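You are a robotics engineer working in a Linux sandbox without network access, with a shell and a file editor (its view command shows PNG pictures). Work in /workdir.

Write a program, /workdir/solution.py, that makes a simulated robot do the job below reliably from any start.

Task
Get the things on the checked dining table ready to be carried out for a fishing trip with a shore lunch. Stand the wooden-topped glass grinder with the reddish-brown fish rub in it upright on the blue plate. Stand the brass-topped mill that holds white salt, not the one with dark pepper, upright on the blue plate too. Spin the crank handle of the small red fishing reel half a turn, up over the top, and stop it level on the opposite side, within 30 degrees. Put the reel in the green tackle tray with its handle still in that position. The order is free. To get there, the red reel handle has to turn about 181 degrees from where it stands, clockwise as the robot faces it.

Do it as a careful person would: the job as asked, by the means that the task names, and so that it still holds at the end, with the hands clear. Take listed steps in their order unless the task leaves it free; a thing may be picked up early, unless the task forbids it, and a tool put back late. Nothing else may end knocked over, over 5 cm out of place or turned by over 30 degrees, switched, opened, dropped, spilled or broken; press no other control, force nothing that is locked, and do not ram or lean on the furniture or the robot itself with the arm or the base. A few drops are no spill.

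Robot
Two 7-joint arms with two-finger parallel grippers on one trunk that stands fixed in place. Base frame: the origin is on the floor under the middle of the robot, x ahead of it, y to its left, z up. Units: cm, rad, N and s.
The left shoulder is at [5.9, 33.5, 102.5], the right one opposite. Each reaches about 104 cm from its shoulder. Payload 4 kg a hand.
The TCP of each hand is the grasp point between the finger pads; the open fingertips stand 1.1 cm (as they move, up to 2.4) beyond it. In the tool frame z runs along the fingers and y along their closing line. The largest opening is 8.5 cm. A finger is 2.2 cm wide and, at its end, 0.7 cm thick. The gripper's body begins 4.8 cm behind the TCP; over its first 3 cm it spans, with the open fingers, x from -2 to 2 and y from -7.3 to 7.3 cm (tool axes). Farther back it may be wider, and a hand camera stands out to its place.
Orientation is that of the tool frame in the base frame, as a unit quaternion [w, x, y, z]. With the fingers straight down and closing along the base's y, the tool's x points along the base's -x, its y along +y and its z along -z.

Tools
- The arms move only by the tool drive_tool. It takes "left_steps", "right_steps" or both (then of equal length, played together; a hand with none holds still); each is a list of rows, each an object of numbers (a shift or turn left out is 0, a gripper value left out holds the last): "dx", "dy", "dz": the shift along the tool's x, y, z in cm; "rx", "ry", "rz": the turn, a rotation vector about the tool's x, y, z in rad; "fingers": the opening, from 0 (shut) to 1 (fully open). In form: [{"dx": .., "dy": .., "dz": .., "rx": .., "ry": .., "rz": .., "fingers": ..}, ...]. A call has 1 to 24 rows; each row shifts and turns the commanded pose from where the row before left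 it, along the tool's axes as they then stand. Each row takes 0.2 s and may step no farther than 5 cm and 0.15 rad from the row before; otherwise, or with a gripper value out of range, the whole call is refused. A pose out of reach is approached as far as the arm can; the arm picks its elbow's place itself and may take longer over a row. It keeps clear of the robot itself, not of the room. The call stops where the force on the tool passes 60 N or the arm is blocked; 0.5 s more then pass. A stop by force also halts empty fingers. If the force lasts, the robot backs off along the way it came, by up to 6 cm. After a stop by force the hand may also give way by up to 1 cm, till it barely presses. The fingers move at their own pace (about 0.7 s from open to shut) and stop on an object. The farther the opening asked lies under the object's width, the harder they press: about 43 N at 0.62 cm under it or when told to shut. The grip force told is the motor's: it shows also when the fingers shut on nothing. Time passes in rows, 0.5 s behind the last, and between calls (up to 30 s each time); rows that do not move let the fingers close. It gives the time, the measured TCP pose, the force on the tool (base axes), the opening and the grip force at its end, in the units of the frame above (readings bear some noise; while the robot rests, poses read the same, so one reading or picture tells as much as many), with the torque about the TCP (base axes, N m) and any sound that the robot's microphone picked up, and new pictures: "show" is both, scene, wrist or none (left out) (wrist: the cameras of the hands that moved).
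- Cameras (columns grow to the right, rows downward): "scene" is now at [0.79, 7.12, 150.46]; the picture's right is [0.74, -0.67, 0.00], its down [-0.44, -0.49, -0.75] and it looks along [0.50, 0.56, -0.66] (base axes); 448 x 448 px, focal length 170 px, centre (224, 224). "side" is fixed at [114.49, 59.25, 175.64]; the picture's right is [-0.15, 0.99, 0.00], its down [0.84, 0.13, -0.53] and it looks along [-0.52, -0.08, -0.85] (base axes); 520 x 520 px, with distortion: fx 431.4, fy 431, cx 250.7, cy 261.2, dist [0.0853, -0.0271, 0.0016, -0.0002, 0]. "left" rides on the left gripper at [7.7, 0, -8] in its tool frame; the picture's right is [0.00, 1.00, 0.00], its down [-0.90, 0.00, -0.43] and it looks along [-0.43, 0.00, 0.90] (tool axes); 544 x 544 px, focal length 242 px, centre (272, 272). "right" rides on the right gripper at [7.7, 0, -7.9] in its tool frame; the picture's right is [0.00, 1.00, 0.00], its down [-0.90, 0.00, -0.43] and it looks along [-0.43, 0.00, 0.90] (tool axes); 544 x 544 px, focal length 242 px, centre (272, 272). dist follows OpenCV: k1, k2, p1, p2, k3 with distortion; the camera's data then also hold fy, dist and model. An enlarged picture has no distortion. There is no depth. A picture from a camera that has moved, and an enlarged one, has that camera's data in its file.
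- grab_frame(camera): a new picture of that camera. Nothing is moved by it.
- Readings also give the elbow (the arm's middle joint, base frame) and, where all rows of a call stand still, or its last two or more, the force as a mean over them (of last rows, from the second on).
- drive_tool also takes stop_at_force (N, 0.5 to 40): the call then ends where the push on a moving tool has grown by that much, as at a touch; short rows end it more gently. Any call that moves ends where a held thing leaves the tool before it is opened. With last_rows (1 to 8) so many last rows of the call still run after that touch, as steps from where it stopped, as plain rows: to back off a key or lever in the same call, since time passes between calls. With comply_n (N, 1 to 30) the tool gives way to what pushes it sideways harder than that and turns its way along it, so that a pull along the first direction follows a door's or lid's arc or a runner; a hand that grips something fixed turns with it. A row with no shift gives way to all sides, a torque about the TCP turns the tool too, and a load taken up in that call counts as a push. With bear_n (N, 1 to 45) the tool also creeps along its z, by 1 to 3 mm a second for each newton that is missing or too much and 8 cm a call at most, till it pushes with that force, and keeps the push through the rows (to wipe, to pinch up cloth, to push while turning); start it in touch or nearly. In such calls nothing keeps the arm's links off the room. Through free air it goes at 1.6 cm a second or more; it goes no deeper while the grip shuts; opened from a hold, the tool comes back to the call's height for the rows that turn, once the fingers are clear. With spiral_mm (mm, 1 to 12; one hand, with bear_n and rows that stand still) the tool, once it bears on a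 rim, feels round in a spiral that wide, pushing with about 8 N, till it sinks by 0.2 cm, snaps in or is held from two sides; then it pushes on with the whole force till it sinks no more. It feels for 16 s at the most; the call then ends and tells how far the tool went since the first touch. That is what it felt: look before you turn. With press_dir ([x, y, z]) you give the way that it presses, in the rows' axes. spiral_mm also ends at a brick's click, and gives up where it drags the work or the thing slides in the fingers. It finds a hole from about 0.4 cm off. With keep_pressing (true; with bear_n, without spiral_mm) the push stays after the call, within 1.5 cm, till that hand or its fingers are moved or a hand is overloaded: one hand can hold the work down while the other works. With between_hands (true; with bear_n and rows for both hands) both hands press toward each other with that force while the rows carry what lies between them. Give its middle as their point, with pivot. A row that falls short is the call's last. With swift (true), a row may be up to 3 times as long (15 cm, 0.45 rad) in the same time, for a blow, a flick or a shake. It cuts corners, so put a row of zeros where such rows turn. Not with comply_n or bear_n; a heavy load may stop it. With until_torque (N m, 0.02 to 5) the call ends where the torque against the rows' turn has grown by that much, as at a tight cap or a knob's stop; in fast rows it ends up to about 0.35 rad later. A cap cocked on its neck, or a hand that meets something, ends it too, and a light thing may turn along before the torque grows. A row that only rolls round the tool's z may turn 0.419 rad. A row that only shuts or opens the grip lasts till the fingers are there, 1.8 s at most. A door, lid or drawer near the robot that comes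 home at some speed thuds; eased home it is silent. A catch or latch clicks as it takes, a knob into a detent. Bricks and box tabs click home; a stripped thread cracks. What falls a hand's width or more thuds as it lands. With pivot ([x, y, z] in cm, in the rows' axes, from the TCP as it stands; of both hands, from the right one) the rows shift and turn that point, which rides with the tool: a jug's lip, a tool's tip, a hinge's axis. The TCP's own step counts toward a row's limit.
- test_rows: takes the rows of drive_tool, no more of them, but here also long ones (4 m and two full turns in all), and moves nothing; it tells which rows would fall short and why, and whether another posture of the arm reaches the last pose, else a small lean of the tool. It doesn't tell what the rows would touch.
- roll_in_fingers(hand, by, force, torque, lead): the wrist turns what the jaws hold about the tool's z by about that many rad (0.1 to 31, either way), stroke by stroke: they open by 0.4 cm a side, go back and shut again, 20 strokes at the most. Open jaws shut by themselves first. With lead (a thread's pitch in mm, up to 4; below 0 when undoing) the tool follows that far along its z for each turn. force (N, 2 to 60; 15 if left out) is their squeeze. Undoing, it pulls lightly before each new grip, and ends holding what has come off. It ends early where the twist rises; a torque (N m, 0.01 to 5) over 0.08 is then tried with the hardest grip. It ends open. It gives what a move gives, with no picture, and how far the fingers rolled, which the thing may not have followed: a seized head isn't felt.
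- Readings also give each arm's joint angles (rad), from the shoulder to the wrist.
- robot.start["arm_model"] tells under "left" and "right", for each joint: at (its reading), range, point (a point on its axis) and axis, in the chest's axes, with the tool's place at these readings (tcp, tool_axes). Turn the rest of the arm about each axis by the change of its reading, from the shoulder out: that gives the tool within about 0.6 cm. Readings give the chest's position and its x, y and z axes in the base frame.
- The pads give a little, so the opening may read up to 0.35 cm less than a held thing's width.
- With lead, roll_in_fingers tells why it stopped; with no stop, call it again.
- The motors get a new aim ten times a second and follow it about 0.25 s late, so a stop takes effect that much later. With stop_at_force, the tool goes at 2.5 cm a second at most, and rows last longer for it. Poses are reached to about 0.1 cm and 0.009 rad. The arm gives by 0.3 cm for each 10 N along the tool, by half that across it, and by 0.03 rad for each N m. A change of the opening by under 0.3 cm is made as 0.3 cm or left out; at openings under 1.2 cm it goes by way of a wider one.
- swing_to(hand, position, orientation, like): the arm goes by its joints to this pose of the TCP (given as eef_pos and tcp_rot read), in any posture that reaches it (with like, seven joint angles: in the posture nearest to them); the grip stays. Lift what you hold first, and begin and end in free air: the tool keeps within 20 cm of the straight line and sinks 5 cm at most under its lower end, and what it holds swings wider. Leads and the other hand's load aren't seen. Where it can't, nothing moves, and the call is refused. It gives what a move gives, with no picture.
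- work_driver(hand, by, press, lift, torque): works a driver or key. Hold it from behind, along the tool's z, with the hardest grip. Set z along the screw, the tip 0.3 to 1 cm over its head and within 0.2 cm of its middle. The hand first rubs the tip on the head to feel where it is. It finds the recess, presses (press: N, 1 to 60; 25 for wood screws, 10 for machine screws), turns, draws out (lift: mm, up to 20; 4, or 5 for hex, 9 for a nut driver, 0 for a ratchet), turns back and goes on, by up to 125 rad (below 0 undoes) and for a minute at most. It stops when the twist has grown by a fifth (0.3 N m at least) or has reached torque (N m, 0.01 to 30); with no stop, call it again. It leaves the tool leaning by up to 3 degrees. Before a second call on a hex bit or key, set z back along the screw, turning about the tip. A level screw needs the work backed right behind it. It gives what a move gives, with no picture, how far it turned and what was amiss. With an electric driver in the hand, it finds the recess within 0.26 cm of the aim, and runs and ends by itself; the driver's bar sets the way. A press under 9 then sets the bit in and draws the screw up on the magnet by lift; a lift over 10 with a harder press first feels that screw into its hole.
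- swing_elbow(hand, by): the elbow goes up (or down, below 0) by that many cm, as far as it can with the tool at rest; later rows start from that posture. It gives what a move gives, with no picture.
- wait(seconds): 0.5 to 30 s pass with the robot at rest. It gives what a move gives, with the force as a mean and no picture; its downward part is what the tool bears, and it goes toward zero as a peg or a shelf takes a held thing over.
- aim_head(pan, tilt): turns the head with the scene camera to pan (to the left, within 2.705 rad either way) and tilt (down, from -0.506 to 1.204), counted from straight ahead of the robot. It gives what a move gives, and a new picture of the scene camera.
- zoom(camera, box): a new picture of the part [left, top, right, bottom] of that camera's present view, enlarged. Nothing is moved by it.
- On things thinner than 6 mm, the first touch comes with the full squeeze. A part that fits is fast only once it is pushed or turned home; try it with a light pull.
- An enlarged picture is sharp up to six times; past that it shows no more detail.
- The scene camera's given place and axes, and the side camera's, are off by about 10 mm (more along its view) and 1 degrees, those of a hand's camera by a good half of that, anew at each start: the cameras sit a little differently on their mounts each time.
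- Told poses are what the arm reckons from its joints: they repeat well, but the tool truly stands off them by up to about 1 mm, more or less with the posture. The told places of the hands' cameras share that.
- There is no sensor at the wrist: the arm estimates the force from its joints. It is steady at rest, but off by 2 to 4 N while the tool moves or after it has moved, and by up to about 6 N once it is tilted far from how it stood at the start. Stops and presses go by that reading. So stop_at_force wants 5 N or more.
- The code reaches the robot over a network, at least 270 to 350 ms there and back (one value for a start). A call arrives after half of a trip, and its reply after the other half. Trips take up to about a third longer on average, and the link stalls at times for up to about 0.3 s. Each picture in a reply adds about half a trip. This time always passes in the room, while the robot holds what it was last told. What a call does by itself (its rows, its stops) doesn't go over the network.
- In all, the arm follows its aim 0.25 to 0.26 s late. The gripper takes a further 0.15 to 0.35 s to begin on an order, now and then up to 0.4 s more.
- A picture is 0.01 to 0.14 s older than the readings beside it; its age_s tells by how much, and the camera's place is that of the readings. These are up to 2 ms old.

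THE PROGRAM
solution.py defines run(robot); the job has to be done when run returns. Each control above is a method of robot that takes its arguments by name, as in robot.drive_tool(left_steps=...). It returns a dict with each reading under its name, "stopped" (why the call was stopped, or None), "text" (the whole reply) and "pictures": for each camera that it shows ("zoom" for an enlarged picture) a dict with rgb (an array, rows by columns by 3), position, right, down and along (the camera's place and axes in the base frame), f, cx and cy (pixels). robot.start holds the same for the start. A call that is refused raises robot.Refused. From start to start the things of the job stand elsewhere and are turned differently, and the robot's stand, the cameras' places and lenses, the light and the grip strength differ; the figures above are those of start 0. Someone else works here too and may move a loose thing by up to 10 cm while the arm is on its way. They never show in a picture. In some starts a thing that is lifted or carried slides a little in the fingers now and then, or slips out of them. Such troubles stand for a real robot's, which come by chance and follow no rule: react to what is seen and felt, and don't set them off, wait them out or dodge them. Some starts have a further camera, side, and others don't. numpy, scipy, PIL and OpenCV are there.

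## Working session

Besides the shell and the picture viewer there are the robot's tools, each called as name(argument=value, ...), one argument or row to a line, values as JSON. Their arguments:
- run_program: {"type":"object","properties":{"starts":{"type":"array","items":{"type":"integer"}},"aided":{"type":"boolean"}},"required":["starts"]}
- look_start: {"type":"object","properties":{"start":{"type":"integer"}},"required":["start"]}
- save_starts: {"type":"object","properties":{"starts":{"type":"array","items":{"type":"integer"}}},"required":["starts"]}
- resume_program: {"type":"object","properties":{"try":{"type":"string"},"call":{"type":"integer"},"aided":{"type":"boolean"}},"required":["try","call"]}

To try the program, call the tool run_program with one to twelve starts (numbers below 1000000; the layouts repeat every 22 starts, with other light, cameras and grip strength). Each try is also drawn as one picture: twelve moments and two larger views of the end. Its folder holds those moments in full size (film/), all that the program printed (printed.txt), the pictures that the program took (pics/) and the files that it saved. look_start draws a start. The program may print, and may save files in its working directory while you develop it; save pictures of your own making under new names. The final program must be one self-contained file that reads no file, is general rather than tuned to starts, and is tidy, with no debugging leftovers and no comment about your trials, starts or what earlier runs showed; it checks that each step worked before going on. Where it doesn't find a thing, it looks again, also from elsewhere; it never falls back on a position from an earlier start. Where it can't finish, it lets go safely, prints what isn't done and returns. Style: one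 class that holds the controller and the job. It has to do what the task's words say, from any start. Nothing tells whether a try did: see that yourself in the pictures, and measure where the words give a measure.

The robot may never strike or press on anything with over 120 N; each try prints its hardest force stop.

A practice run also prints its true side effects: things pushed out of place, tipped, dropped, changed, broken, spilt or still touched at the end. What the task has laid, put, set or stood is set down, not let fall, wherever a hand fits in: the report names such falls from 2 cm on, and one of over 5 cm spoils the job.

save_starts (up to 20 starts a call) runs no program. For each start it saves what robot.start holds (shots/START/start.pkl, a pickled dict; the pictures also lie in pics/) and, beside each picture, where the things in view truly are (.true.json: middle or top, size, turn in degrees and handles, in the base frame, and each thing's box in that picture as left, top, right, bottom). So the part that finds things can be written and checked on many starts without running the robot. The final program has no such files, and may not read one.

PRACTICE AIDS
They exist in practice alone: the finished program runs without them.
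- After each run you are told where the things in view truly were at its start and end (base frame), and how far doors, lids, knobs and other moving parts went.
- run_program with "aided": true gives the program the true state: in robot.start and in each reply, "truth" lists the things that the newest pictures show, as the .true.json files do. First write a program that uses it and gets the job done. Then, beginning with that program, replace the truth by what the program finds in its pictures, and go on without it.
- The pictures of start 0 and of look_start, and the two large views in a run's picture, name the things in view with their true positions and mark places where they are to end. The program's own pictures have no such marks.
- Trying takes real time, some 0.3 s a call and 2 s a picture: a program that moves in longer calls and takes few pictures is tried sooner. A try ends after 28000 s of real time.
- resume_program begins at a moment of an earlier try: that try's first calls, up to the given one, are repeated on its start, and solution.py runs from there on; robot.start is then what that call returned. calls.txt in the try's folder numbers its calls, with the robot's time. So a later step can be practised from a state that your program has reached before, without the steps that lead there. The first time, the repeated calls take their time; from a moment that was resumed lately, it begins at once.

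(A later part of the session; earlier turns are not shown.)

```bash
cd /workdir; sed -n 1,420p solution.py
```

```text
"""Get the shore-lunch things ready: grinder and salt mill onto the plate, reel cranked and into the tray.

Lengths are in cm and angles in rad, in the base frame. A pose is a pair (position, rotation matrix).
A thing's own frame has its origin in the middle of its foot and z up. The reel's y is its crank's
axis, with the crank on the minus side; the crank's angle is 0 towards -x and pi/2 at the top.
"""
from itertools import product
from types import SimpleNamespace

import cv2
import numpy as np
from scipy import ndimage
from scipy.optimize import least_squares
from scipy.sparse import coo_matrix
from scipy.sparse.csgraph import dijkstra
from scipy.spatial import cKDTree
from scipy.spatial.transform import Rotation
from scipy.special import expit

UP = np.array([0.0, 0.0, 1.0])
HANDS = ("left", "right")
USUAL_TABLE_HEIGHT = 76.0

SHOULDERS = {"left": np.array([5.9, 33.5, 102.5]), "right": np.array([5.9, -33.5, 102.5])}
UPPER_ARM, FOREARM, WRIST_TO_TCP = 42.08, 31.43, 30.95
FULL_OPENING = 8.5
CAMERA_IN_TOOL = np.array([7.7, 0.0, -8.0])

SPOOL_HEIGHT = 3.78
TIPPED_ROLL = 1.67                  # a reel that has fallen over lies on its discs, rolled this far,
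FALLEN_PITCHES = (0.75, -1.57)      # or is pitched this far, onto its crank or onto its other side
CRANK_AXIS_HEIGHT = 4.0
CRANK_RADIUS = 2.3
KNOB_Y = -6.1
KNOB_WIDTH = 1.45

HOVER, KNOB_HOVER = 11.0, 5.0       # the hand looks from this far back before it goes in
KNOB_OPENING = 3.6
RELEASE = 1.8                       # the fingers open by this much to let go
BRISK, CAREFUL, SLOW, CREEPING = (4.5, 0.14), (1.8, 0.09), (0.5, 0.05), (0.2, 0.02)     # a row's step and turn


class Trouble(Exception):
    """A step did not work out; the scene has to be looked at anew."""


# ---------------------------------------------------------------- geometry

def level(heading):
    """The level unit vector at this heading."""
    return np.array([np.cos(heading), np.sin(heading), 0.0])


def heading_of(vector):
    return np.arctan2(vector[1], vector[0])


def turn(rotation_vector):
    return cv2.Rodrigues(np.asarray(rotation_vector, float))[0]


def turn_of(rotation):
    return Rotation.from_matrix(rotation).as_rotvec()


def wrap(angle):
    return (angle + np.pi) % (2 * np.pi) - np.pi


def apart(a, b):
    """The level distance between two points."""
    return float(np.hypot(a[0] - b[0], a[1] - b[1]))


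def close(a, b, distance, angle):
    """Whether two poses are within this distance and this angle of each other."""
    return np.linalg.norm(a[0] - b[0]) < distance and np.linalg.norm(turn_of(a[1].T @ b[1])) < angle


def compose(a, b):
    return a[0] + a[1] @ b[0], a[1] @ b[1]


def inverse(pose):
    return -pose[1].T @ pose[0], pose[1].T


def placed(pose, points):
    return pose[0] + points @ pose[1].T


def shifted(pose, by):
    return pose[0] + by, pose[1]


def backed(pose, distance):
    """The tool pose drawn back along its fingers."""
    return shifted(pose, -distance * pose[1][:, 2])


def tool_frame(heading, tilt):
    """Fingers leaning by tilt from straight down towards heading, closing level, camera on top."""
    z = np.sin(tilt) * level(heading) - np.cos(tilt) * UP
    x = np.cos(tilt) * level(heading) + np.sin(tilt) * UP
    return np.column_stack([x, np.cross(z, x), z])


def between(a, b, step, step_turn):
    """Evenly spaced poses after a, up to and with b."""
    rotation = turn_of(b[1] @ a[1].T)
    count = int(np.ceil(max(np.linalg.norm(b[0] - a[0]) / step, np.linalg.norm(rotation) / step_turn, 1)))
    return [(a[0] + (b[0] - a[0]) * k / count, turn(rotation * k / count) @ a[1]) for k in range(1, count + 1)]


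def plane_grid(low, high, step, z):
    x, y = np.meshgrid(np.arange(low[0], high[0], step), np.arange(low[1], high[1], step), indexing="ij")
    return np.stack([x, y, np.full_like(x, z)], -1)


def box(xs, ys, zs):
    return np.array(list(product(xs, ys, zs)), float)


def lathe(*profile, sides=20):
    """Points on a body of revolution about z, from (radius, height) pairs."""
    angles = np.linspace(0, 2 * np.pi, sides, endpoint=False)
    return np.concatenate([np.c_[r * np.cos(angles), r * np.sin(angles), np.full(sides, z)] for r, z in profile])


def axle(height, *profile, x=0.0):
    """Points on a body of revolution about a level axis along y, from (radius, y) pairs."""
    return lathe(*profile)[:, [0, 2, 1]] + [x, 0, height]


# ---------------------------------------------------------------- the things and the hand

# Convex parts, each with the colour that it shows (None: no telling colour).
SHAPES = {
    "plate": [("blue", lathe((11.15, 2.1), sides=48))],
    "tray": [("green", np.r_[box(np.linspace(-10.9, 10.9, 12), (-7.9, 7.9), (0, 3)),
                             box((-10.9, 10.9), np.linspace(-7.9, 7.9, 9), (0, 3))])],
    "grinder": [("wood", lathe((1.7, 8.65), (2.1, 9.5), (2.2, 10.5), (2.05, 11.2), (0.6, 11.6))),
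                (None, lathe((2.25, 0), (2.35, 6), (1.9, 8.2)))],
    "mill": [("brass", lathe((3.3, 5.1), (3.45, 5.5), (2.0, 6.6), (0.7, 7.0))),
             (None, lathe((3.3, 0), (3.2, 5.0)))],
    "reel": [("red", axle(SPOOL_HEIGHT, (2.9, -2.72), (2.9, -1.95))),
             ("red", axle(SPOOL_HEIGHT, (2.9, 1.95), (2.9, 2.72))),
             (None, axle(SPOOL_HEIGHT, (2.33, -1.95), (2.33, 1.95))),
             (None, axle(CRANK_AXIS_HEIGHT, (0.8, -4.7), (0.8, -2.72))),
             (None, box((-3.3, 3.3), (-2.8, 2.8), (0, 0.3)))],
}
# The same with the lower parts that tell how a mill or a grinder leans or lies.
TILTED_SHAPES = {
    "grinder": [SHAPES["grinder"][0], (None, lathe((2.35, 5.3), (1.9, 8.2))),
                ("rub", lathe((2.1, 0.4), (2.1, 5.2))), (None, lathe((2.25, 0), (2.25, 0.3)))],
    "mill": [SHAPES["mill"][0], (None, lathe((3.2, 0.9), (3.2, 5.0))),
             ("brass", lathe((3.45, 0), (3.45, 0.8))), ("brass", lathe((0.4, 7.0), (0.75, 7.8), (0.1, 8.6)))],
}
RADII = {"grinder": 2.4, "mill": 3.5}
KNOB = axle(0, (0.3, -4.9), (0.65, KNOB_Y), (0.35, -6.55))

# Points on the surfaces that the hand and its load have to keep clear of.
SOLIDS = {
    "plate": lathe((11.5, 2.2), (10.5, 1.9), (9.5, 1.5), (8.5, 1.0), sides=90),
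    "tray": np.r_[box(np.arange(-11, 11.1, 0.5), (-8, -7.5, 7.5, 8), (1.5, 3)),
                  box((-11, -10.5, 10.5, 11), np.arange(-8, 8.1, 0.5), (1.5, 3))],
    "grinder": lathe(*product((2.4,), np.linspace(0, 11.7, 13)), (1.2, 11.7)),
    "mill": lathe(*product((3.5,), np.linspace(0, 9.5, 11)), (2.2, 9.5), (1.0, 9.5), sides=24),
    "reel": np.r_[axle(SPOOL_HEIGHT, *product((3.0,), np.linspace(-2.8, 2.8, 5))),
                  box((-3.3, 0, 3.3), (-2.8, 0, 2.8), (0,)), box((-3, 0, 3), (-4.7, -6.8), (3.3, 4.7))],
}
FLOOR_HEIGHTS = {"plate": 0.5, "tray": 0.4}
PLATE_FLAT_RADIUS = 7.2
TRAY_HALF_INSIDE = np.array([10.4, 7.4])


def thing_at(kind, position, yaw=0.0):
    return SimpleNamespace(kind=kind, shape=SHAPES[kind], pose=(np.array(position, float), turn(yaw * UP)), crank=None)


def changed(thing, **changes):
    return SimpleNamespace(**{**vars(thing), **changes})


def crank_pin(angle):
    """Where the knob's axis passes y = 0 in the reel's frame."""
    return np.array([-CRANK_RADIUS * np.cos(angle), 0, CRANK_AXIS_HEIGHT + CRANK_RADIUS * np.sin(angle)])


def parts_of(thing):
    """The thing's convex parts in the base frame, as (colour, points)."""
    parts = thing.shape
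    if thing.crank is not None:
        parts = parts + [("wood", KNOB + crank_pin(thing.crank))]
    return [(colour, placed(thing.pose, points)) for colour, points in parts]


def standing_parts(things):
    """The parts of those things that can hide others: all but the plate and the tray."""
    return [part for thing in things if thing.kind not in FLOOR_HEIGHTS for part in parts_of(thing)]


def lowest(thing):
    """The height of the thing's lowest point."""
    return min(points[:, 2].min() for _, points in parts_of(thing))


def upright(thing):
    return thing.pose[1][2, 2] > 0.95


def holds(container, point):
    """Whether the point is over the plate's hollow or the tray's floor."""
    local = (point - container.pose[0]) @ container.pose[1]
    return np.hypot(*local[:2]) < 8.0 if container.kind == "plate" else np.all(np.abs(local[:2]) < TRAY_HALF_INSIDE)


def floor_under(point, table_z, things):
    """The height of the plate's or the tray's floor at this point, or else the table's."""
    return table_z + sum(FLOOR_HEIGHTS[t.kind] for t in things if t.kind in FLOOR_HEIGHTS and holds(t, point))


def finger_reach(gap):
    """How far the fingertips stand beyond the TCP at this opening."""
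    return 2.4 - 1.3 * (max(gap - 1, 0) / (FULL_OPENING - 1)) ** 2


def hand_outline(gap):
    """Convex parts that cover what a hand's camera sees of its gripper, in the tool frame."""
    tip, half = finger_reach(gap), gap / 2
    parts = [box((-3.0, 3.3), (-3.6, 3.6), (-7.0, -6.0))]
    for side in (np.array([1, 1, 1]), np.array([1, -1, 1])):
        root = box((-1.5, 2.0), (half - 0.2, half + 3.0), (tip - 3.7,))
        parts.append(side * box((-1.25, 1.25), (half - 0.15, half + 1.5), (tip - 4.0, tip + 0.15)))
        parts.append(side * np.r_[root, box((-1.2, 1.2), (half, half + 1.5), (tip - 1.0,))])
        parts.append(side * np.r_[root, box((-2.0, 2.2), (0.4, 7.4), (-7.5,))])
    return parts


def hand_spheres(gap):
    """Spheres that cover the gripper, its camera and the wrist, as rows of x, y, z and radius in the tool frame."""
    tip, half = finger_reach(gap), gap / 2
    joint, knuckle = np.array([half + 2.2, tip - 5.0]), np.array([5.3 + 0.08 * gap, -6.3 - 0.28 * gap])
    finger = [(x, half + 0.4, tip - back, 0.4) for x, back in product((-0.72, 0.72), (0.35, 1.2, 2.0, 2.8))]
    for x in (-0.45, 0.45):
        finger += [(x, half + 1.0, tip - 3.9, 1.0), (x, *joint, 1.05)]
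        finger += [(x, *(joint + knuckle) / 2, 1.1), (x, *knuckle, 1.1)]
    body = [(0, y, -7.5, 2.0) for y in (-2.2, 0, 2.2)] + [(0, 0, -10.5, 3.9), (0, 0, -13.5, 3.9)]
    body += [(0, 0, z, 4.7) for z in range(-18, -35, -4)] + [(7.5, 0, -9.5, 3.0), (5.0, 0, -12.0, 2.5)]
    return np.r_[finger, np.array(finger) * [1, -1, 1, 1], body]


# ---------------------------------------------------------------- pictures

def make_view(camera, picture, tool=None, gap=None):
    """A picture with its camera's told pose and, for a hand's camera, the tool's pose and opening."""
    rgb, focal, centre = picture["rgb"], picture["f"], np.array([picture["cx"], picture["cy"]])
    if picture.get("dist") is not None:
        lens = np.array([[focal, 0, centre[0]], [0, picture.get("fy", focal), centre[1]], [0, 0, 1]])
        plain = np.array([[focal, 0, centre[0]], [0, focal, centre[1]], [0, 0, 1]])
        rgb = cv2.undistort(rgb, lens, np.asarray(picture["dist"], float), None, plain)
    axes = np.column_stack([picture["right"], picture["down"], picture["along"]])
    told = np.array(picture["position"], float), Rotation.from_matrix(axes).as_matrix()
    view = SimpleNamespace(camera=camera, rgb=rgb, focal=focal, centre=centre - 0.5, told=told, pose=told,
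                           tool=tool, gap=gap)
    mark_hand(view)
    return view


def remount(view, mount):
    """Correct the told pose by the camera's shift and turn on its mount."""
    view.pose = compose(view.told, (mount[:3], turn(mount[3:])))


def mark_hand(view):
    """Note which pixels the camera's own gripper leaves open."""
    hidden = np.zeros(view.rgb.shape[:2], np.uint8)
    if view.tool is not None:
        for points in hand_outline(view.gap):
            paint(hidden, project(view, view.tool[0] + points @ view.tool[1].T), 1)
    view.open = 1 - hidden.astype(np.float32)


def project(view, points):
    local = (points - view.pose[0]) @ view.pose[1]
    return view.centre + view.focal * local[..., :2] / np.maximum(local[..., 2:], 0.5)


def depth_of(view, point):
    return (point - view.pose[0]) @ view.pose[1][:, 2]


def on_plane(view, pixels, z):
    """Where the pixels' rays meet the level plane at height z."""
    slopes = (pixels - view.centre) / view.focal
    rays = np.concatenate([slopes, np.ones_like(slopes[..., :1])], -1) @ view.pose[1].T
    return view.pose[0] + rays * (z - view.pose[0][2]) / rays[..., 2:]


def sample(view, image, points):
    """The image's values at a 2D array of points; 0 outside of it."""
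    pixels = np.clip(project(view, points), -9, 9999).astype(np.float32)
    return cv2.remap(image, pixels[..., 0], pixels[..., 1], cv2.INTER_LINEAR)


def paint(canvas, pixels, value):
    """Fill the convex hull of the pixels."""
    if len(pixels):
        hull = cv2.convexHull(np.round(np.clip(pixels, -20000, 20000) * 16).astype(np.int32))
        cv2.fillConvexPoly(canvas, hull, value, cv2.LINE_8, 4)


def blur(image, sigma):
    return cv2.GaussianBlur(image, (0, 0), sigma)


def tints(logs):
    """Redness, blueness and lightness from logarithmic colour."""
    return np.stack([logs[..., 0] - logs[..., 1], logs[..., 2] - logs[..., 1], logs[..., 1]], -1)


def mark_colours(view, cloth):
    """Balance the picture on the cloth's half-tone checks and rate each pixel for the things' colours."""
    tint = tints(np.log(blur(view.rgb.astype(np.float32), 0.7) + 6))
    grid = plane_grid(view.pose[0] - 70, view.pose[0] + 70, 0.7, cloth.z)
    shade, plain = cloth_shades(cloth, grid)
    usable = (shade == 1) & plain & on_cloth(cloth, grid) & (sample(view, view.open, grid) > 0.99)
    seen = sample(view, tint, grid)[usable]
    white = np.array([0.25, -0.05, 5.0])
    for spread in (0.25, 0.12):
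        alike = np.all(np.abs(seen - white)[:, :2] < spread, axis=1)
        if alike.sum() > 30:
            white = np.median(seen[alike], axis=0)
    view.tint = (tint - white - [0.03, -0.15, 0.2]).astype(np.float32)
    pixels = np.stack(np.meshgrid(*map(np.arange, view.open.shape[::-1])), -1) + 1e-3
    in_check = cloth_shades(cloth, on_plane(view, pixels, cloth.z))[0] == 2
    view.blue_checks = cv2.dilate(in_check.astype(np.float32), np.ones((3, 3), np.uint8))
    red, blue = view.tint[..., 0], view.tint[..., 1]
    view.colours = {
        "red": expit((red + 0.6 * np.minimum(blue, 0) - 0.6) / 0.12),
        "rub": expit((red + 0.5 * blue - 0.17) / 0.04) * expit((0.7 - red) / 0.05) * expit((0.03 - blue) / 0.04),
        "green": expit((-red - 0.2) / 0.06) * expit((-blue - 0.05) / 0.06),
        "blue": expit((blue - 0.36) / 0.05),
        "brass": expit((-blue - 0.5) / 0.08) * expit((red + 0.1) / 0.05) * expit((0.8 - red) / 0.05),
        "wood": expit((-blue - 0.14) / 0.04) * expit((blue + 0.62) / 0.06)
                * expit((red - 0.02) / 0.04) * expit((0.55 - red) / 0.05),
    }


# ---------------------------------------------------------------- the checked cloth

def find_checks(view, z):
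    """Pixels of the middles of the cloth's whole blue checks."""
    step = 0.2
    grid = plane_grid(view.pose[0] - 120, view.pose[0] + 120, step, z)
    rgb = sample(view, view.rgb.astype(np.float32), grid) + 9
    seen = sample(view, view.open, grid) > 0.99
    blue = ((rgb[..., 2] > 1.22 * rgb[..., 0]) & seen).astype(np.uint8)
    blue = cv2.morphologyEx(blue, cv2.MORPH_OPEN, np.ones((3, 3), np.uint8))
    cut_off = cv2.dilate((~seen).astype(np.uint8), np.ones((7, 7), np.uint8))
    middles = []
    for contour in cv2.findContours(blue, cv2.RETR_EXTERNAL, cv2.CHAIN_APPROX_NONE)[0]:
        short, long = np.sort(cv2.minAreaRect(contour)[1]) * step
        moments = cv2.moments(contour)
        square = 4 < short and long < min(7, short + 0.7) and moments["m00"] * step ** 2 > 0.85 * short * long
        if square and not cut_off[contour[:, 0, 1], contour[:, 0, 0]].any():
            middles.append(grid[0, 0] + step * np.array([moments["m01"], moments["m10"], 0]) / moments["m00"])
    return project(view, np.reshape(middles, (-1, 3)))


def find_pad_marks(views):
    """Find the light strips beside the open finger pads: points in the tool frame, and their pixels."""
    view = views[0]
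    light = np.log(blur(np.mean([v.rgb[..., 1] for v in views], axis=0).astype(np.float32), 0.6) + 10)
    along, across = np.linspace(-2.2, 0.7, 16), np.linspace(4.52, 4.86, 6)
    edges = [(box((1.1,), (4.4 * side,), along), [0, 0.06 * side, 0]) for side in (1, -1)]
    edges += [(box((1.1,), across * side, (-2.55,)), [0, 0, 0.09]) for side in (1, -1)]
    best = np.zeros(3)
    for step in (0.07, 0.015):
        shifts = best + box(*[step * np.arange(-7, 8)] * 3)
        contrast = 0
        for points, inward in edges:
            bright, dark = (sample(view, light, view.tool[0] + (shifts[:, None] + points + offset) @ view.tool[1].T)
                            for offset in (np.array(inward), -np.array(inward)))
            contrast = contrast + np.mean(bright - dark, axis=1) / len(edges)
        best = shifts[np.argmax(contrast)]
    if contrast.max() < 0.2:
        return np.zeros((0, 3)), np.zeros((0, 2))
    marks = box((1.1,), (-4.4, 4.4), (-2.55, 0.7))
    return marks, project(view, view.tool[0] + (marks + best) @ view.tool[1].T)


def calibrate(views):
    """Find each hand camera's seat on its mount, and the cloth, from checks seen in several views."""
    checks = [find_checks(view, USUAL_TABLE_HEIGHT) for view in views]
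    eyes = np.concatenate([np.tile(view.pose[0], (len(found), 1)) for view, found in zip(views, checks)])
    own = {hand: [view for view in views if view.camera == hand] for hand in HANDS}
    usual = np.r_[np.zeros(12), USUAL_TABLE_HEIGHT]
    spread = np.r_[np.tile([0.6, 0.6, 0.9, 0.01, 0.01, 0.01], 2), 2.0]

    def places(unknowns):
        for view in views:
            remount(view, unknowns[:6] if view.camera == HANDS[0] else unknowns[6:12])
        return np.concatenate([on_plane(view, found, unknowns[12]) for view, found in zip(views, checks)])

    def errors(unknowns, pairs, pad_marks):
        points = places(unknowns)
        blurring = np.sum((points - eyes) ** 2, axis=1)[pairs].mean(axis=1, keepdims=True) / 150 ** 2
        terms = [(points[pairs[:, 0], :2] - points[pairs[:, 1], :2]) / blurring, (unknowns - usual) / spread]
        for hand, (marks, pixels) in pad_marks.items():
            view = own[hand][0]
            terms += [project(view, view.tool[0] + marks @ view.tool[1].T) - pixels] * 6
        return np.concatenate([term.ravel() for term in terms])

    unknowns, pad_marks = usual, {}
    for gate in (3.5, 1.5, 0.7):
        pairs = cKDTree(places(unknowns)).query_pairs(gate, output_type="ndarray")
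        if len(pairs) < 40:
            raise Trouble("too little of the checked cloth is in view")
        if gate < 1:
```

run_program(
  starts=[100,101,102,103,104,105,106,107,108,109,110,111],
)

```text
start 100: the program ran to its end; ended at 524 s after 261 calls; force stops 0; side effects: none; picture: runs/036_start100/film.png
truly, at the start (base frame, cm): spice grinder middle [76.5, 13.7, 81.8], turned -80.0 degrees; enamel plate middle [75.4, 50.5, 77.1], turned 95.0 degrees; brass salt mill middle [98.8, 36.9, 82.7], turned -8.0 degrees; red reel handle middle [64.0, -14.5, 80.0], turned to 88.9 degrees (shut 0.0, open 360.0); casting reel middle [59.8, -12.8, 79.3], turned 79.0 degrees; sorting tray middle [94.6, -22.4, 77.5], turned 137.0 degrees
truly, at the end (base frame, cm): spice grinder middle [79.2, 51.3, 82.3], turned -56.0 degrees; enamel plate middle [75.4, 50.5, 77.1], turned 95.0 degrees; brass salt mill middle [72.3, 49.6, 81.2], turned -22.0 degrees; red reel handle middle [93.5, -18.1, 80.3], turned to 272.6 degrees (shut 0.0, open 360.0); casting reel middle [91.5, -22.2, 79.7], turned 144.0 degrees; sorting tray middle [94.6, -22.4, 77.5], turned 137.0 degrees; crankbait lure middle [88.0, -61.0, 77.1], turned -18.0 degrees; crankbait lure middle [87.9, -67.8, 77.1], turned -22.0 degrees
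truly, parts that move: red reel handle turns from 0 (shut) to 360 (open) degrees: 88.9 at the start, 76.3 to 272.6 on the way, 272.6 at the end; fly box lid turns from 0 (shut) to 110 (open) degrees: -0 at the start, -0 to -0 on the way, -0 at the end
Looking anew, since the reel isn't where it was expected.
All is done.

start 101: the program ran to its end; ended at 449 s after 265 calls; force stops 0; side effects: none; picture: runs/036_start101/film.png
truly, at the start (base frame, cm): spice grinder middle [79.4, 15.4, 81.8], turned 99.0 degrees; enamel plate middle [66.0, 36.2, 77.1], turned -53.0 degrees; brass salt mill middle [98.8, 32.0, 82.7], turned -8.0 degrees; red reel handle middle [92.0, -20.5, 80.0], turned to 88.9 degrees (shut 0.0, open 360.0); casting reel middle [91.7, -16.0, 79.3], turned 15.0 degrees; sorting tray middle [69.3, -23.8, 77.5], turned -64.0 degrees
truly, at the end (base frame, cm): spice grinder middle [69.7, 36.3, 82.3], turned 84.0 degrees; enamel plate middle [66.0, 36.2, 77.1], turned -53.0 degrees; brass salt mill middle [62.8, 36.8, 81.2], turned -46.0 degrees; red reel handle middle [72.7, -26.6, 80.2], turned to 280.4 degrees (shut 0.0, open 360.0); casting reel middle [69.4, -23.5, 79.7], turned 36.0 degrees; sorting tray middle [69.3, -23.8, 77.5], turned -64.0 degrees; crankbait lure middle [88.0, -66.0, 77.1], turned -18.0 degrees
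truly, parts that move: red reel handle turns from 0 (shut) to 360 (open) degrees: 88.9 at the start, 76.8 to 280.4 on the way, 280.4 at the end
All is done.

start 102: the program ran to its end; ended at 591 s after 316 calls; force stops 0; side effects: none; picture: runs/036_start102/film.png
truly, at the start (base frame, cm): spice grinder middle [83.1, 12.2, 81.8], turned -86.0 degrees; enamel plate middle [63.9, 6.9, 77.1], turned -178.0 degrees; brass salt mill middle [98.8, 16.3, 82.7], turned -8.0 degrees; red reel handle middle [89.6, -15.7, 80.0], turned to 88.9 degrees (shut 0.0, open 360.0); casting reel middle [85.5, -13.9, 79.3], turned 77.0 degrees; sorting tray middle [72.0, -31.8, 77.5], turned 98.0 degrees
truly, at the end (base frame, cm): spice grinder middle [67.2, 9.8, 82.3], turned -83.0 degrees; enamel plate middle [63.9, 6.9, 77.1], turned -178.0 degrees; brass salt mill middle [60.8, 6.0, 81.2], turned 2.0 degrees; red reel handle middle [70.5, -33.6, 80.3], turned to 276.5 degrees (shut 0.0, open 360.0); casting reel middle [71.5, -29.2, 79.7], turned -24.0 degrees; sorting tray middle [72.0, -31.8, 77.5], turned 98.0 degrees; crankbait lure middle [88.0, -61.0, 77.1], turned -18.0 degrees; crankbait lure middle [87.9, -67.8, 77.1], turned -22.0 degrees
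truly, parts that move: red reel handle turns from 0 (shut) to 360 (open) degrees: 88.9 at the start, 77.4 to 276.5 on the way, 276.5 at the end
Looking anew, since the reel isn't where it was expected.
All is done.

start 103: the program ran to its end; ended at 688 s after 359 calls; force stops 0; side effects: none; picture: runs/036_start103/film.png
truly, at the start (base frame, cm): spice grinder middle [77.9, 8.0, 81.8], turned -2.0 degrees; enamel plate middle [71.2, 29.8, 77.1], turned -89.0 degrees; brass salt mill middle [98.8, 14.1, 82.7], turned -8.0 degrees; red reel handle middle [85.8, -17.5, 80.0], turned to 88.9 degrees (shut 0.0, open 360.0); casting reel middle [81.5, -18.7, 79.3], turned 117.0 degrees; sorting tray middle [65.4, -45.5, 77.5], turned 87.0 degrees
truly, at the end (base frame, cm): spice grinder middle [75.2, 29.8, 82.3], turned -4.0 degrees; enamel plate middle [71.2, 29.8, 77.1], turned -89.0 degrees; brass salt mill middle [68.1, 31.0, 81.2], turned -17.0 degrees; red reel handle middle [67.9, -45.0, 80.2], turned to 286.3 degrees (shut 0.0, open 360.0); casting reel middle [63.4, -45.3, 79.8], turned 84.0 degrees; sorting tray middle [65.4, -45.5, 77.5], turned 86.0 degrees; crankbait lure middle [88.0, -61.0, 77.1], turned -18.0 degrees; crankbait lure middle [87.9, -67.8, 77.1], turned -22.0 degrees
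truly, parts that move: red reel handle turns from 0 (shut) to 360 (open) degrees: 88.9 at the start, 67.4 to 318.1 on the way, 286.3 at the end
Looking anew, since the reel isn't where it was expected.
Looking anew, since the right hand didn't get there (stopped in row 5 (right hand): the held thing left the tool; the commanded pose is now the measured one).
All is done.

start 104: the program ran to its end; ended at 910 s after 495 calls; force stops 0; side effects: none; picture: runs/036_start104/film.png
truly, at the start (base frame, cm): spice grinder middle [90.9, 24.8, 81.8], turned 163.0 degrees; enamel plate middle [65.3, 22.2, 77.1], turned -4.0 degrees; brass salt mill middle [98.8, 13.2, 82.7], turned -8.0 degrees; red reel handle middle [67.9, -3.8, 80.0], turned to 88.9 degrees (shut 0.0, open 360.0); casting reel middle [64.1, -6.3, 79.3], turned 134.0 degrees; sorting tray middle [91.1, -50.6, 77.5], turned -174.0 degrees
truly, at the end (base frame, cm): spice grinder middle [69.3, 21.6, 82.3], turned 139.0 degrees; enamel plate middle [65.3, 22.2, 77.1], turned -4.0 degrees; brass salt mill middle [62.5, 23.6, 81.2], turned -32.0 degrees; red reel handle middle [89.5, -53.3, 80.3], turned to 275.8 degrees (shut 0.0, open 360.0); casting reel middle [88.6, -48.8, 79.7], turned 0.0 degrees; sorting tray middle [91.2, -50.6, 77.5], turned -174.0 degrees; crankbait lure middle [88.0, -66.0, 77.1], turned -18.0 degrees; crankbait lure middle [87.9, -72.8, 77.1], turned -22.0 degrees
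truly, parts that move: red reel handle turns from 0 (shut) to 360 (open) degrees: 88.9 at the start, 88.3 to 318.7 on the way, 275.8 at the end
Looking anew, since the right hand didn't get there (stopped in row 5 (right hand): the held thing left the tool; the commanded pose is now the measured one).
Looking anew, since the right hand didn't get there (stopped in row 4 (right hand): the held thing left the tool; the commanded pose is now the measured one).
All is done.

start 105: the program ran to its end; ended at 373 s after 214 calls; force stops 0; side effects: none; picture: runs/036_start105/film.png
truly, at the start (base frame, cm): spice grinder middle [80.8, 7.0, 81.8], turned 68.0 degrees; enamel plate middle [69.9, 31.9, 77.1], turned 110.0 degrees; brass salt mill middle [98.8, 29.6, 82.7], turned -8.0 degrees; red reel handle middle [68.2, -19.8, 80.0], turned to 88.9 degrees (shut 0.0, open 360.0); casting reel middle [71.6, -16.8, 79.3], turned -37.0 degrees; sorting tray middle [90.4, -34.9, 77.5], turned 52.0 degrees
truly, at the end (base frame, cm): spice grinder middle [73.8, 31.8, 82.3], turned 55.0 degrees; enamel plate middle [69.9, 31.9, 77.1], turned 110.0 degrees; brass salt mill middle [66.8, 32.1, 81.2], turned -33.0 degrees; red reel handle middle [89.3, -39.1, 80.4], turned to 270.9 degrees (shut 0.0, open 360.0); casting reel middle [90.3, -34.7, 79.7], turned -24.0 degrees; sorting tray middle [90.4, -34.9, 77.5], turned 52.0 degrees; crankbait lure middle [88.0, -71.0, 77.1], turned -18.0 degrees
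truly, parts that move: red reel handle turns from 0 (shut) to 360 (open) degrees: 88.9 at the start, 88.7 to 270.9 on the way, 270.9 at the end
All is done.

start 106: the program ran to its end; ended at 379 s after 220 calls; force stops 0; side effects: none; picture: runs/036_start106/film.png
truly, at the start (base frame, cm): spice grinder middle [77.0, 29.3, 81.8], turned 39.0 degrees; enamel plate middle [66.9, 52.8, 77.1], turned -171.0 degrees; brass salt mill middle [98.8, 33.0, 82.7], turned -8.0 degrees; red reel handle middle [64.6, -2.7, 80.0], turned to 88.9 degrees (shut 0.0, open 360.0); casting reel middle [60.1, -2.0, 79.3], turned 92.0 degrees; sorting tray middle [88.0, -41.9, 77.5], turned 120.0 degrees
truly, at the end (base frame, cm): spice grinder middle [70.7, 54.1, 82.3], turned 27.0 degrees; enamel plate middle [66.9, 52.8, 77.1], turned -171.0 degrees; brass salt mill middle [63.7, 52.8, 81.2], turned -21.0 degrees; red reel handle middle [90.4, -45.5, 80.3], turned to 275.8 degrees (shut 0.0, open 360.0); casting reel middle [87.9, -41.8, 79.7], turned 24.0 degrees; sorting tray middle [88.0, -41.9, 77.5], turned 120.0 degrees; crankbait lure middle [88.0, -61.0, 77.1], turned -18.0 degrees; crankbait lure middle [87.9, -67.8, 77.1], turned -22.0 degrees
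truly, parts that move: red reel handle turns from 0 (shut) to 360 (open) degrees: 88.9 at the start, 88.9 to 275.8 on the way, 275.8 at the end
All is done.

start 107: the program ran to its end; ended at 364 s after 220 calls; force stops 0; side effects: none; picture: runs/036_start107/film.png
truly, at the start (base frame, cm): spice grinder middle [80.4, -3.9, 81.8], turned -92.0 degrees; enamel plate middle [72.1, 32.3, 77.1], turned 115.0 degrees; brass salt mill middle [98.8, 21.9, 82.7], turned -8.0 degrees; red reel handle middle [62.9, -22.1, 80.0], turned to 88.9 degrees (shut 0.0, open 360.0); casting reel middle [61.8, -26.5, 79.3], turned 176.0 degrees; sorting tray middle [65.9, -51.6, 77.5], turned 121.0 degrees
truly, at the end (base frame, cm): spice grinder middle [76.1, 32.4, 82.3], turned -80.0 degrees; enamel plate middle [72.1, 32.3, 77.1], turned 115.0 degrees; brass salt mill middle [68.9, 32.4, 81.2], turned -8.0 degrees; red reel handle middle [67.4, -49.9, 80.3], turned to 277.8 degrees (shut 0.0, open 360.0); casting reel middle [64.0, -52.8, 79.8], turned 119.0 degrees; sorting tray middle [65.9, -51.6, 77.5], turned 121.0 degrees; crankbait lure middle [88.0, -61.0, 77.1], turned -18.0 degrees; crankbait lure middle [87.9, -67.8, 77.1], turned -22.0 degrees
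truly, parts that move: red reel handle turns from 0 (shut) to 360 (open) degrees: 88.9 at the start, 88.1 to 277.8 on the way, 277.8 at the end
All is done.

start 108: the program ran to its end; ended at 423 s after 241 calls; force stops 0; side effects: none; picture: runs/036_start108/film.png
truly, at the start (base frame, cm): spice grinder middle [90.5, 25.6, 81.8], turned 55.0 degrees; enamel plate middle [70.2, 3.7, 77.1], turned 169.0 degrees; brass salt mill middle [98.8, 13.3, 82.7], turned -8.0 degrees; red reel handle middle [82.0, -20.7, 80.0], turned to 88.9 degrees (shut 0.0, open 360.0); casting reel middle [77.6, -19.7, 79.3], turned 88.0 degrees; sorting tray middle [64.2, -52.6, 77.5], turned 123.0 degrees
truly, at the end (base frame, cm): spice grinder middle [73.7, 2.1, 82.3], turned 38.0 degrees; enamel plate middle [70.2, 3.7, 77.1], turned 169.0 degrees; brass salt mill middle [67.3, 5.0, 81.2], turned 3.0 degrees; red reel handle middle [67.9, -54.8, 80.3], turned to 276.8 degrees (shut 0.0, open 360.0); casting reel middle [64.0, -52.4, 79.8], turned 47.0 degrees; sorting tray middle [64.2, -52.6, 77.5], turned 123.0 degrees; crankbait lure middle [87.9, -67.8, 77.1], turned -22.0 degrees; crankbait lure middle [88.0, -61.0, 77.1], turned -18.0 degrees
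truly, parts that move: red reel handle turns from 0 (shut) to 360 (open) degrees: 88.9 at the start, 88.2 to 276.8 on the way, 276.8 at the end
All is done.

start 109: the program ran to its end; ended at 370 s after 216 calls; force stops 0; side effects: none; picture: runs/036_start109/film.png
truly, at the start (base frame, cm): spice grinder middle [77.1, 5.0, 81.8], turned -120.0 degrees; enamel plate middle [78.5, 33.1, 77.1], turned 16.0 degrees; brass salt mill middle [98.8, 26.1, 82.7], turned -8.0 degrees; red reel handle middle [66.0, -13.8, 80.0], turned to 88.9 degrees (shut 0.0, open 360.0); casting reel middle [64.4, -18.0, 79.3], turned 170.0 degrees; sorting tray middle [77.0, -30.9, 77.5], turned 0.0 degrees
truly, at the end (base frame, cm): spice grinder middle [82.3, 33.1, 82.3], turned -121.0 degrees; enamel plate middle [78.5, 33.1, 77.1], turned 16.0 degrees; brass salt mill middle [75.4, 33.0, 81.2], turned -8.0 degrees; red reel handle middle [78.8, -29.5, 80.3], turned to 278.4 degrees (shut 0.0, open 360.0); casting reel middle [74.4, -30.7, 79.7], turned 96.0 degrees; sorting tray middle [77.0, -30.9, 77.5], turned 1.0 degrees; crankbait lure middle [88.0, -56.0, 77.1], turned -18.0 degrees; crankbait lure middle [87.9, -62.8, 77.1], turned -22.0 degrees
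truly, parts that move: red reel handle turns from 0 (shut) to 360 (open) degrees: 88.9 at the start, 87.8 to 278.4 on the way, 278.4 at the end
All is done.

start 110: the program ran to its end; ended at 372 s after 217 calls; force stops 0; side effects: none; picture: runs/036_start110/film.png
truly, at the start (base frame, cm): spice grinder middle [55.0, 65.7, 81.8], turned 151.0 degrees; enamel plate middle [21.0, 89.9, 77.1], turned -137.0 degrees; brass salt mill middle [48.6, 91.2, 82.7], turned 37.0 degrees; red reel handle middle [56.3, 49.1, 80.0], turned to 88.9 degrees (shut 0.0, open 360.0); casting reel middle [59.0, 52.7, 79.3], turned -26.0 degrees; sorting tray middle [90.9, 32.9, 77.5], turned -32.0 degrees; pack of napkins middle [62.8, 79.0, 87.4], turned 42.0 degrees; pack of napkins middle [64.1, 77.7, 87.4], turned 42.0 degrees; candle glass middle [68.2, 66.1, 79.6], turned 45.0 degrees; napkin holder middle [62.2, 78.3, 84.5], turned 42.0 degrees; salt grinder middle [57.7, 85.4, 81.8], turned 65.0 degrees; pepper grinder middle [61.5, 89.7, 81.8], turned 65.0 degrees; brass pepper mill middle [54.3, 95.6, 82.7], turned 37.0 degrees; mill stand middle [51.4, 93.4, 77.0], turned 37.0 degrees
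truly, at the end (base frame, cm): spice grinder middle [22.2, 94.0, 82.3], turned 127.0 degrees; enamel plate middle [21.0, 89.9, 77.1], turned -137.0 degrees; brass salt mill middle [21.0, 87.0, 81.2], turned 85.0 degrees; red reel handle middle [88.9, 31.6, 80.4], turned to 269.6 degrees (shut 0.0, open 360.0); casting reel middle [89.9, 36.0, 79.7], turned -25.0 degrees; sorting tray middle [90.9, 32.9, 77.5], turned -32.0 degrees; salt grinder middle [57.7, 85.4, 81.8], turned 65.0 degrees; brass pepper mill middle [54.3, 95.6, 82.7], turned 37.0 degrees; pack of napkins middle [62.8, 79.0, 87.4], turned 42.0 degrees; mill stand middle [51.4, 93.4, 77.0], turned 37.0 degrees; pack of napkins middle [64.1, 77.7, 87.4], turned 42.0 degrees; pepper grinder middle [61.5, 89.7, 81.8], turned 65.0 degrees; napkin holder middle [62.2, 78.3, 84.5], turned 42.0 degrees
truly, parts that move: red reel handle turns from 0 (shut) to 360 (open) degrees: 88.9 at the start, 86.4 to 269.6 on the way, 269.6 at the end
All is done.

start 111: the program ran to its end; ended at 450 s after 268 calls; force stops 0; side effects: none; picture: runs/036_start111/film.png
truly, at the start (base frame, cm): spice grinder middle [81.4, 4.4, 81.8], turned 12.0 degrees; enamel plate middle [66.7, 39.9, 77.1], turned -143.0 degrees; brass salt mill middle [95.0, 26.3, 82.7], turned -8.0 degrees; red reel handle middle [90.4, -20.2, 80.0], turned to 88.9 degrees (shut 0.0, open 360.0); casting reel middle [92.1, -16.0, 79.3], turned -11.0 degrees; sorting tray middle [72.6, -29.7, 77.5], turned 5.0 degrees
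truly, at the end (base frame, cm): spice grinder middle [70.6, 40.3, 82.3], turned 0.0 degrees; enamel plate middle [66.7, 39.9, 77.1], turned -143.0 degrees; brass salt mill middle [63.9, 38.8, 81.2], turned 28.0 degrees; red reel handle middle [68.7, -30.9, 80.4], turned to 272.0 degrees (shut 0.0, open 360.0); casting reel middle [73.0, -29.6, 79.7], turned -84.0 degrees; sorting tray middle [72.6, -29.7, 77.5], turned 5.0 degrees; crankbait lure middle [88.0, -61.0, 77.1], turned -18.0 degrees; crankbait lure middle [87.9, -67.8, 77.1], turned -22.0 degrees
truly, parts that move: red reel handle turns from 0 (shut) to 360 (open) degrees: 88.9 at the start, 76.7 to 272 on the way, 272 at the end; fly box lid turns from 0 (shut) to 110 (open) degrees: -0 at the start, -0 to -0 on the way, -0 at the end
All is done.
```

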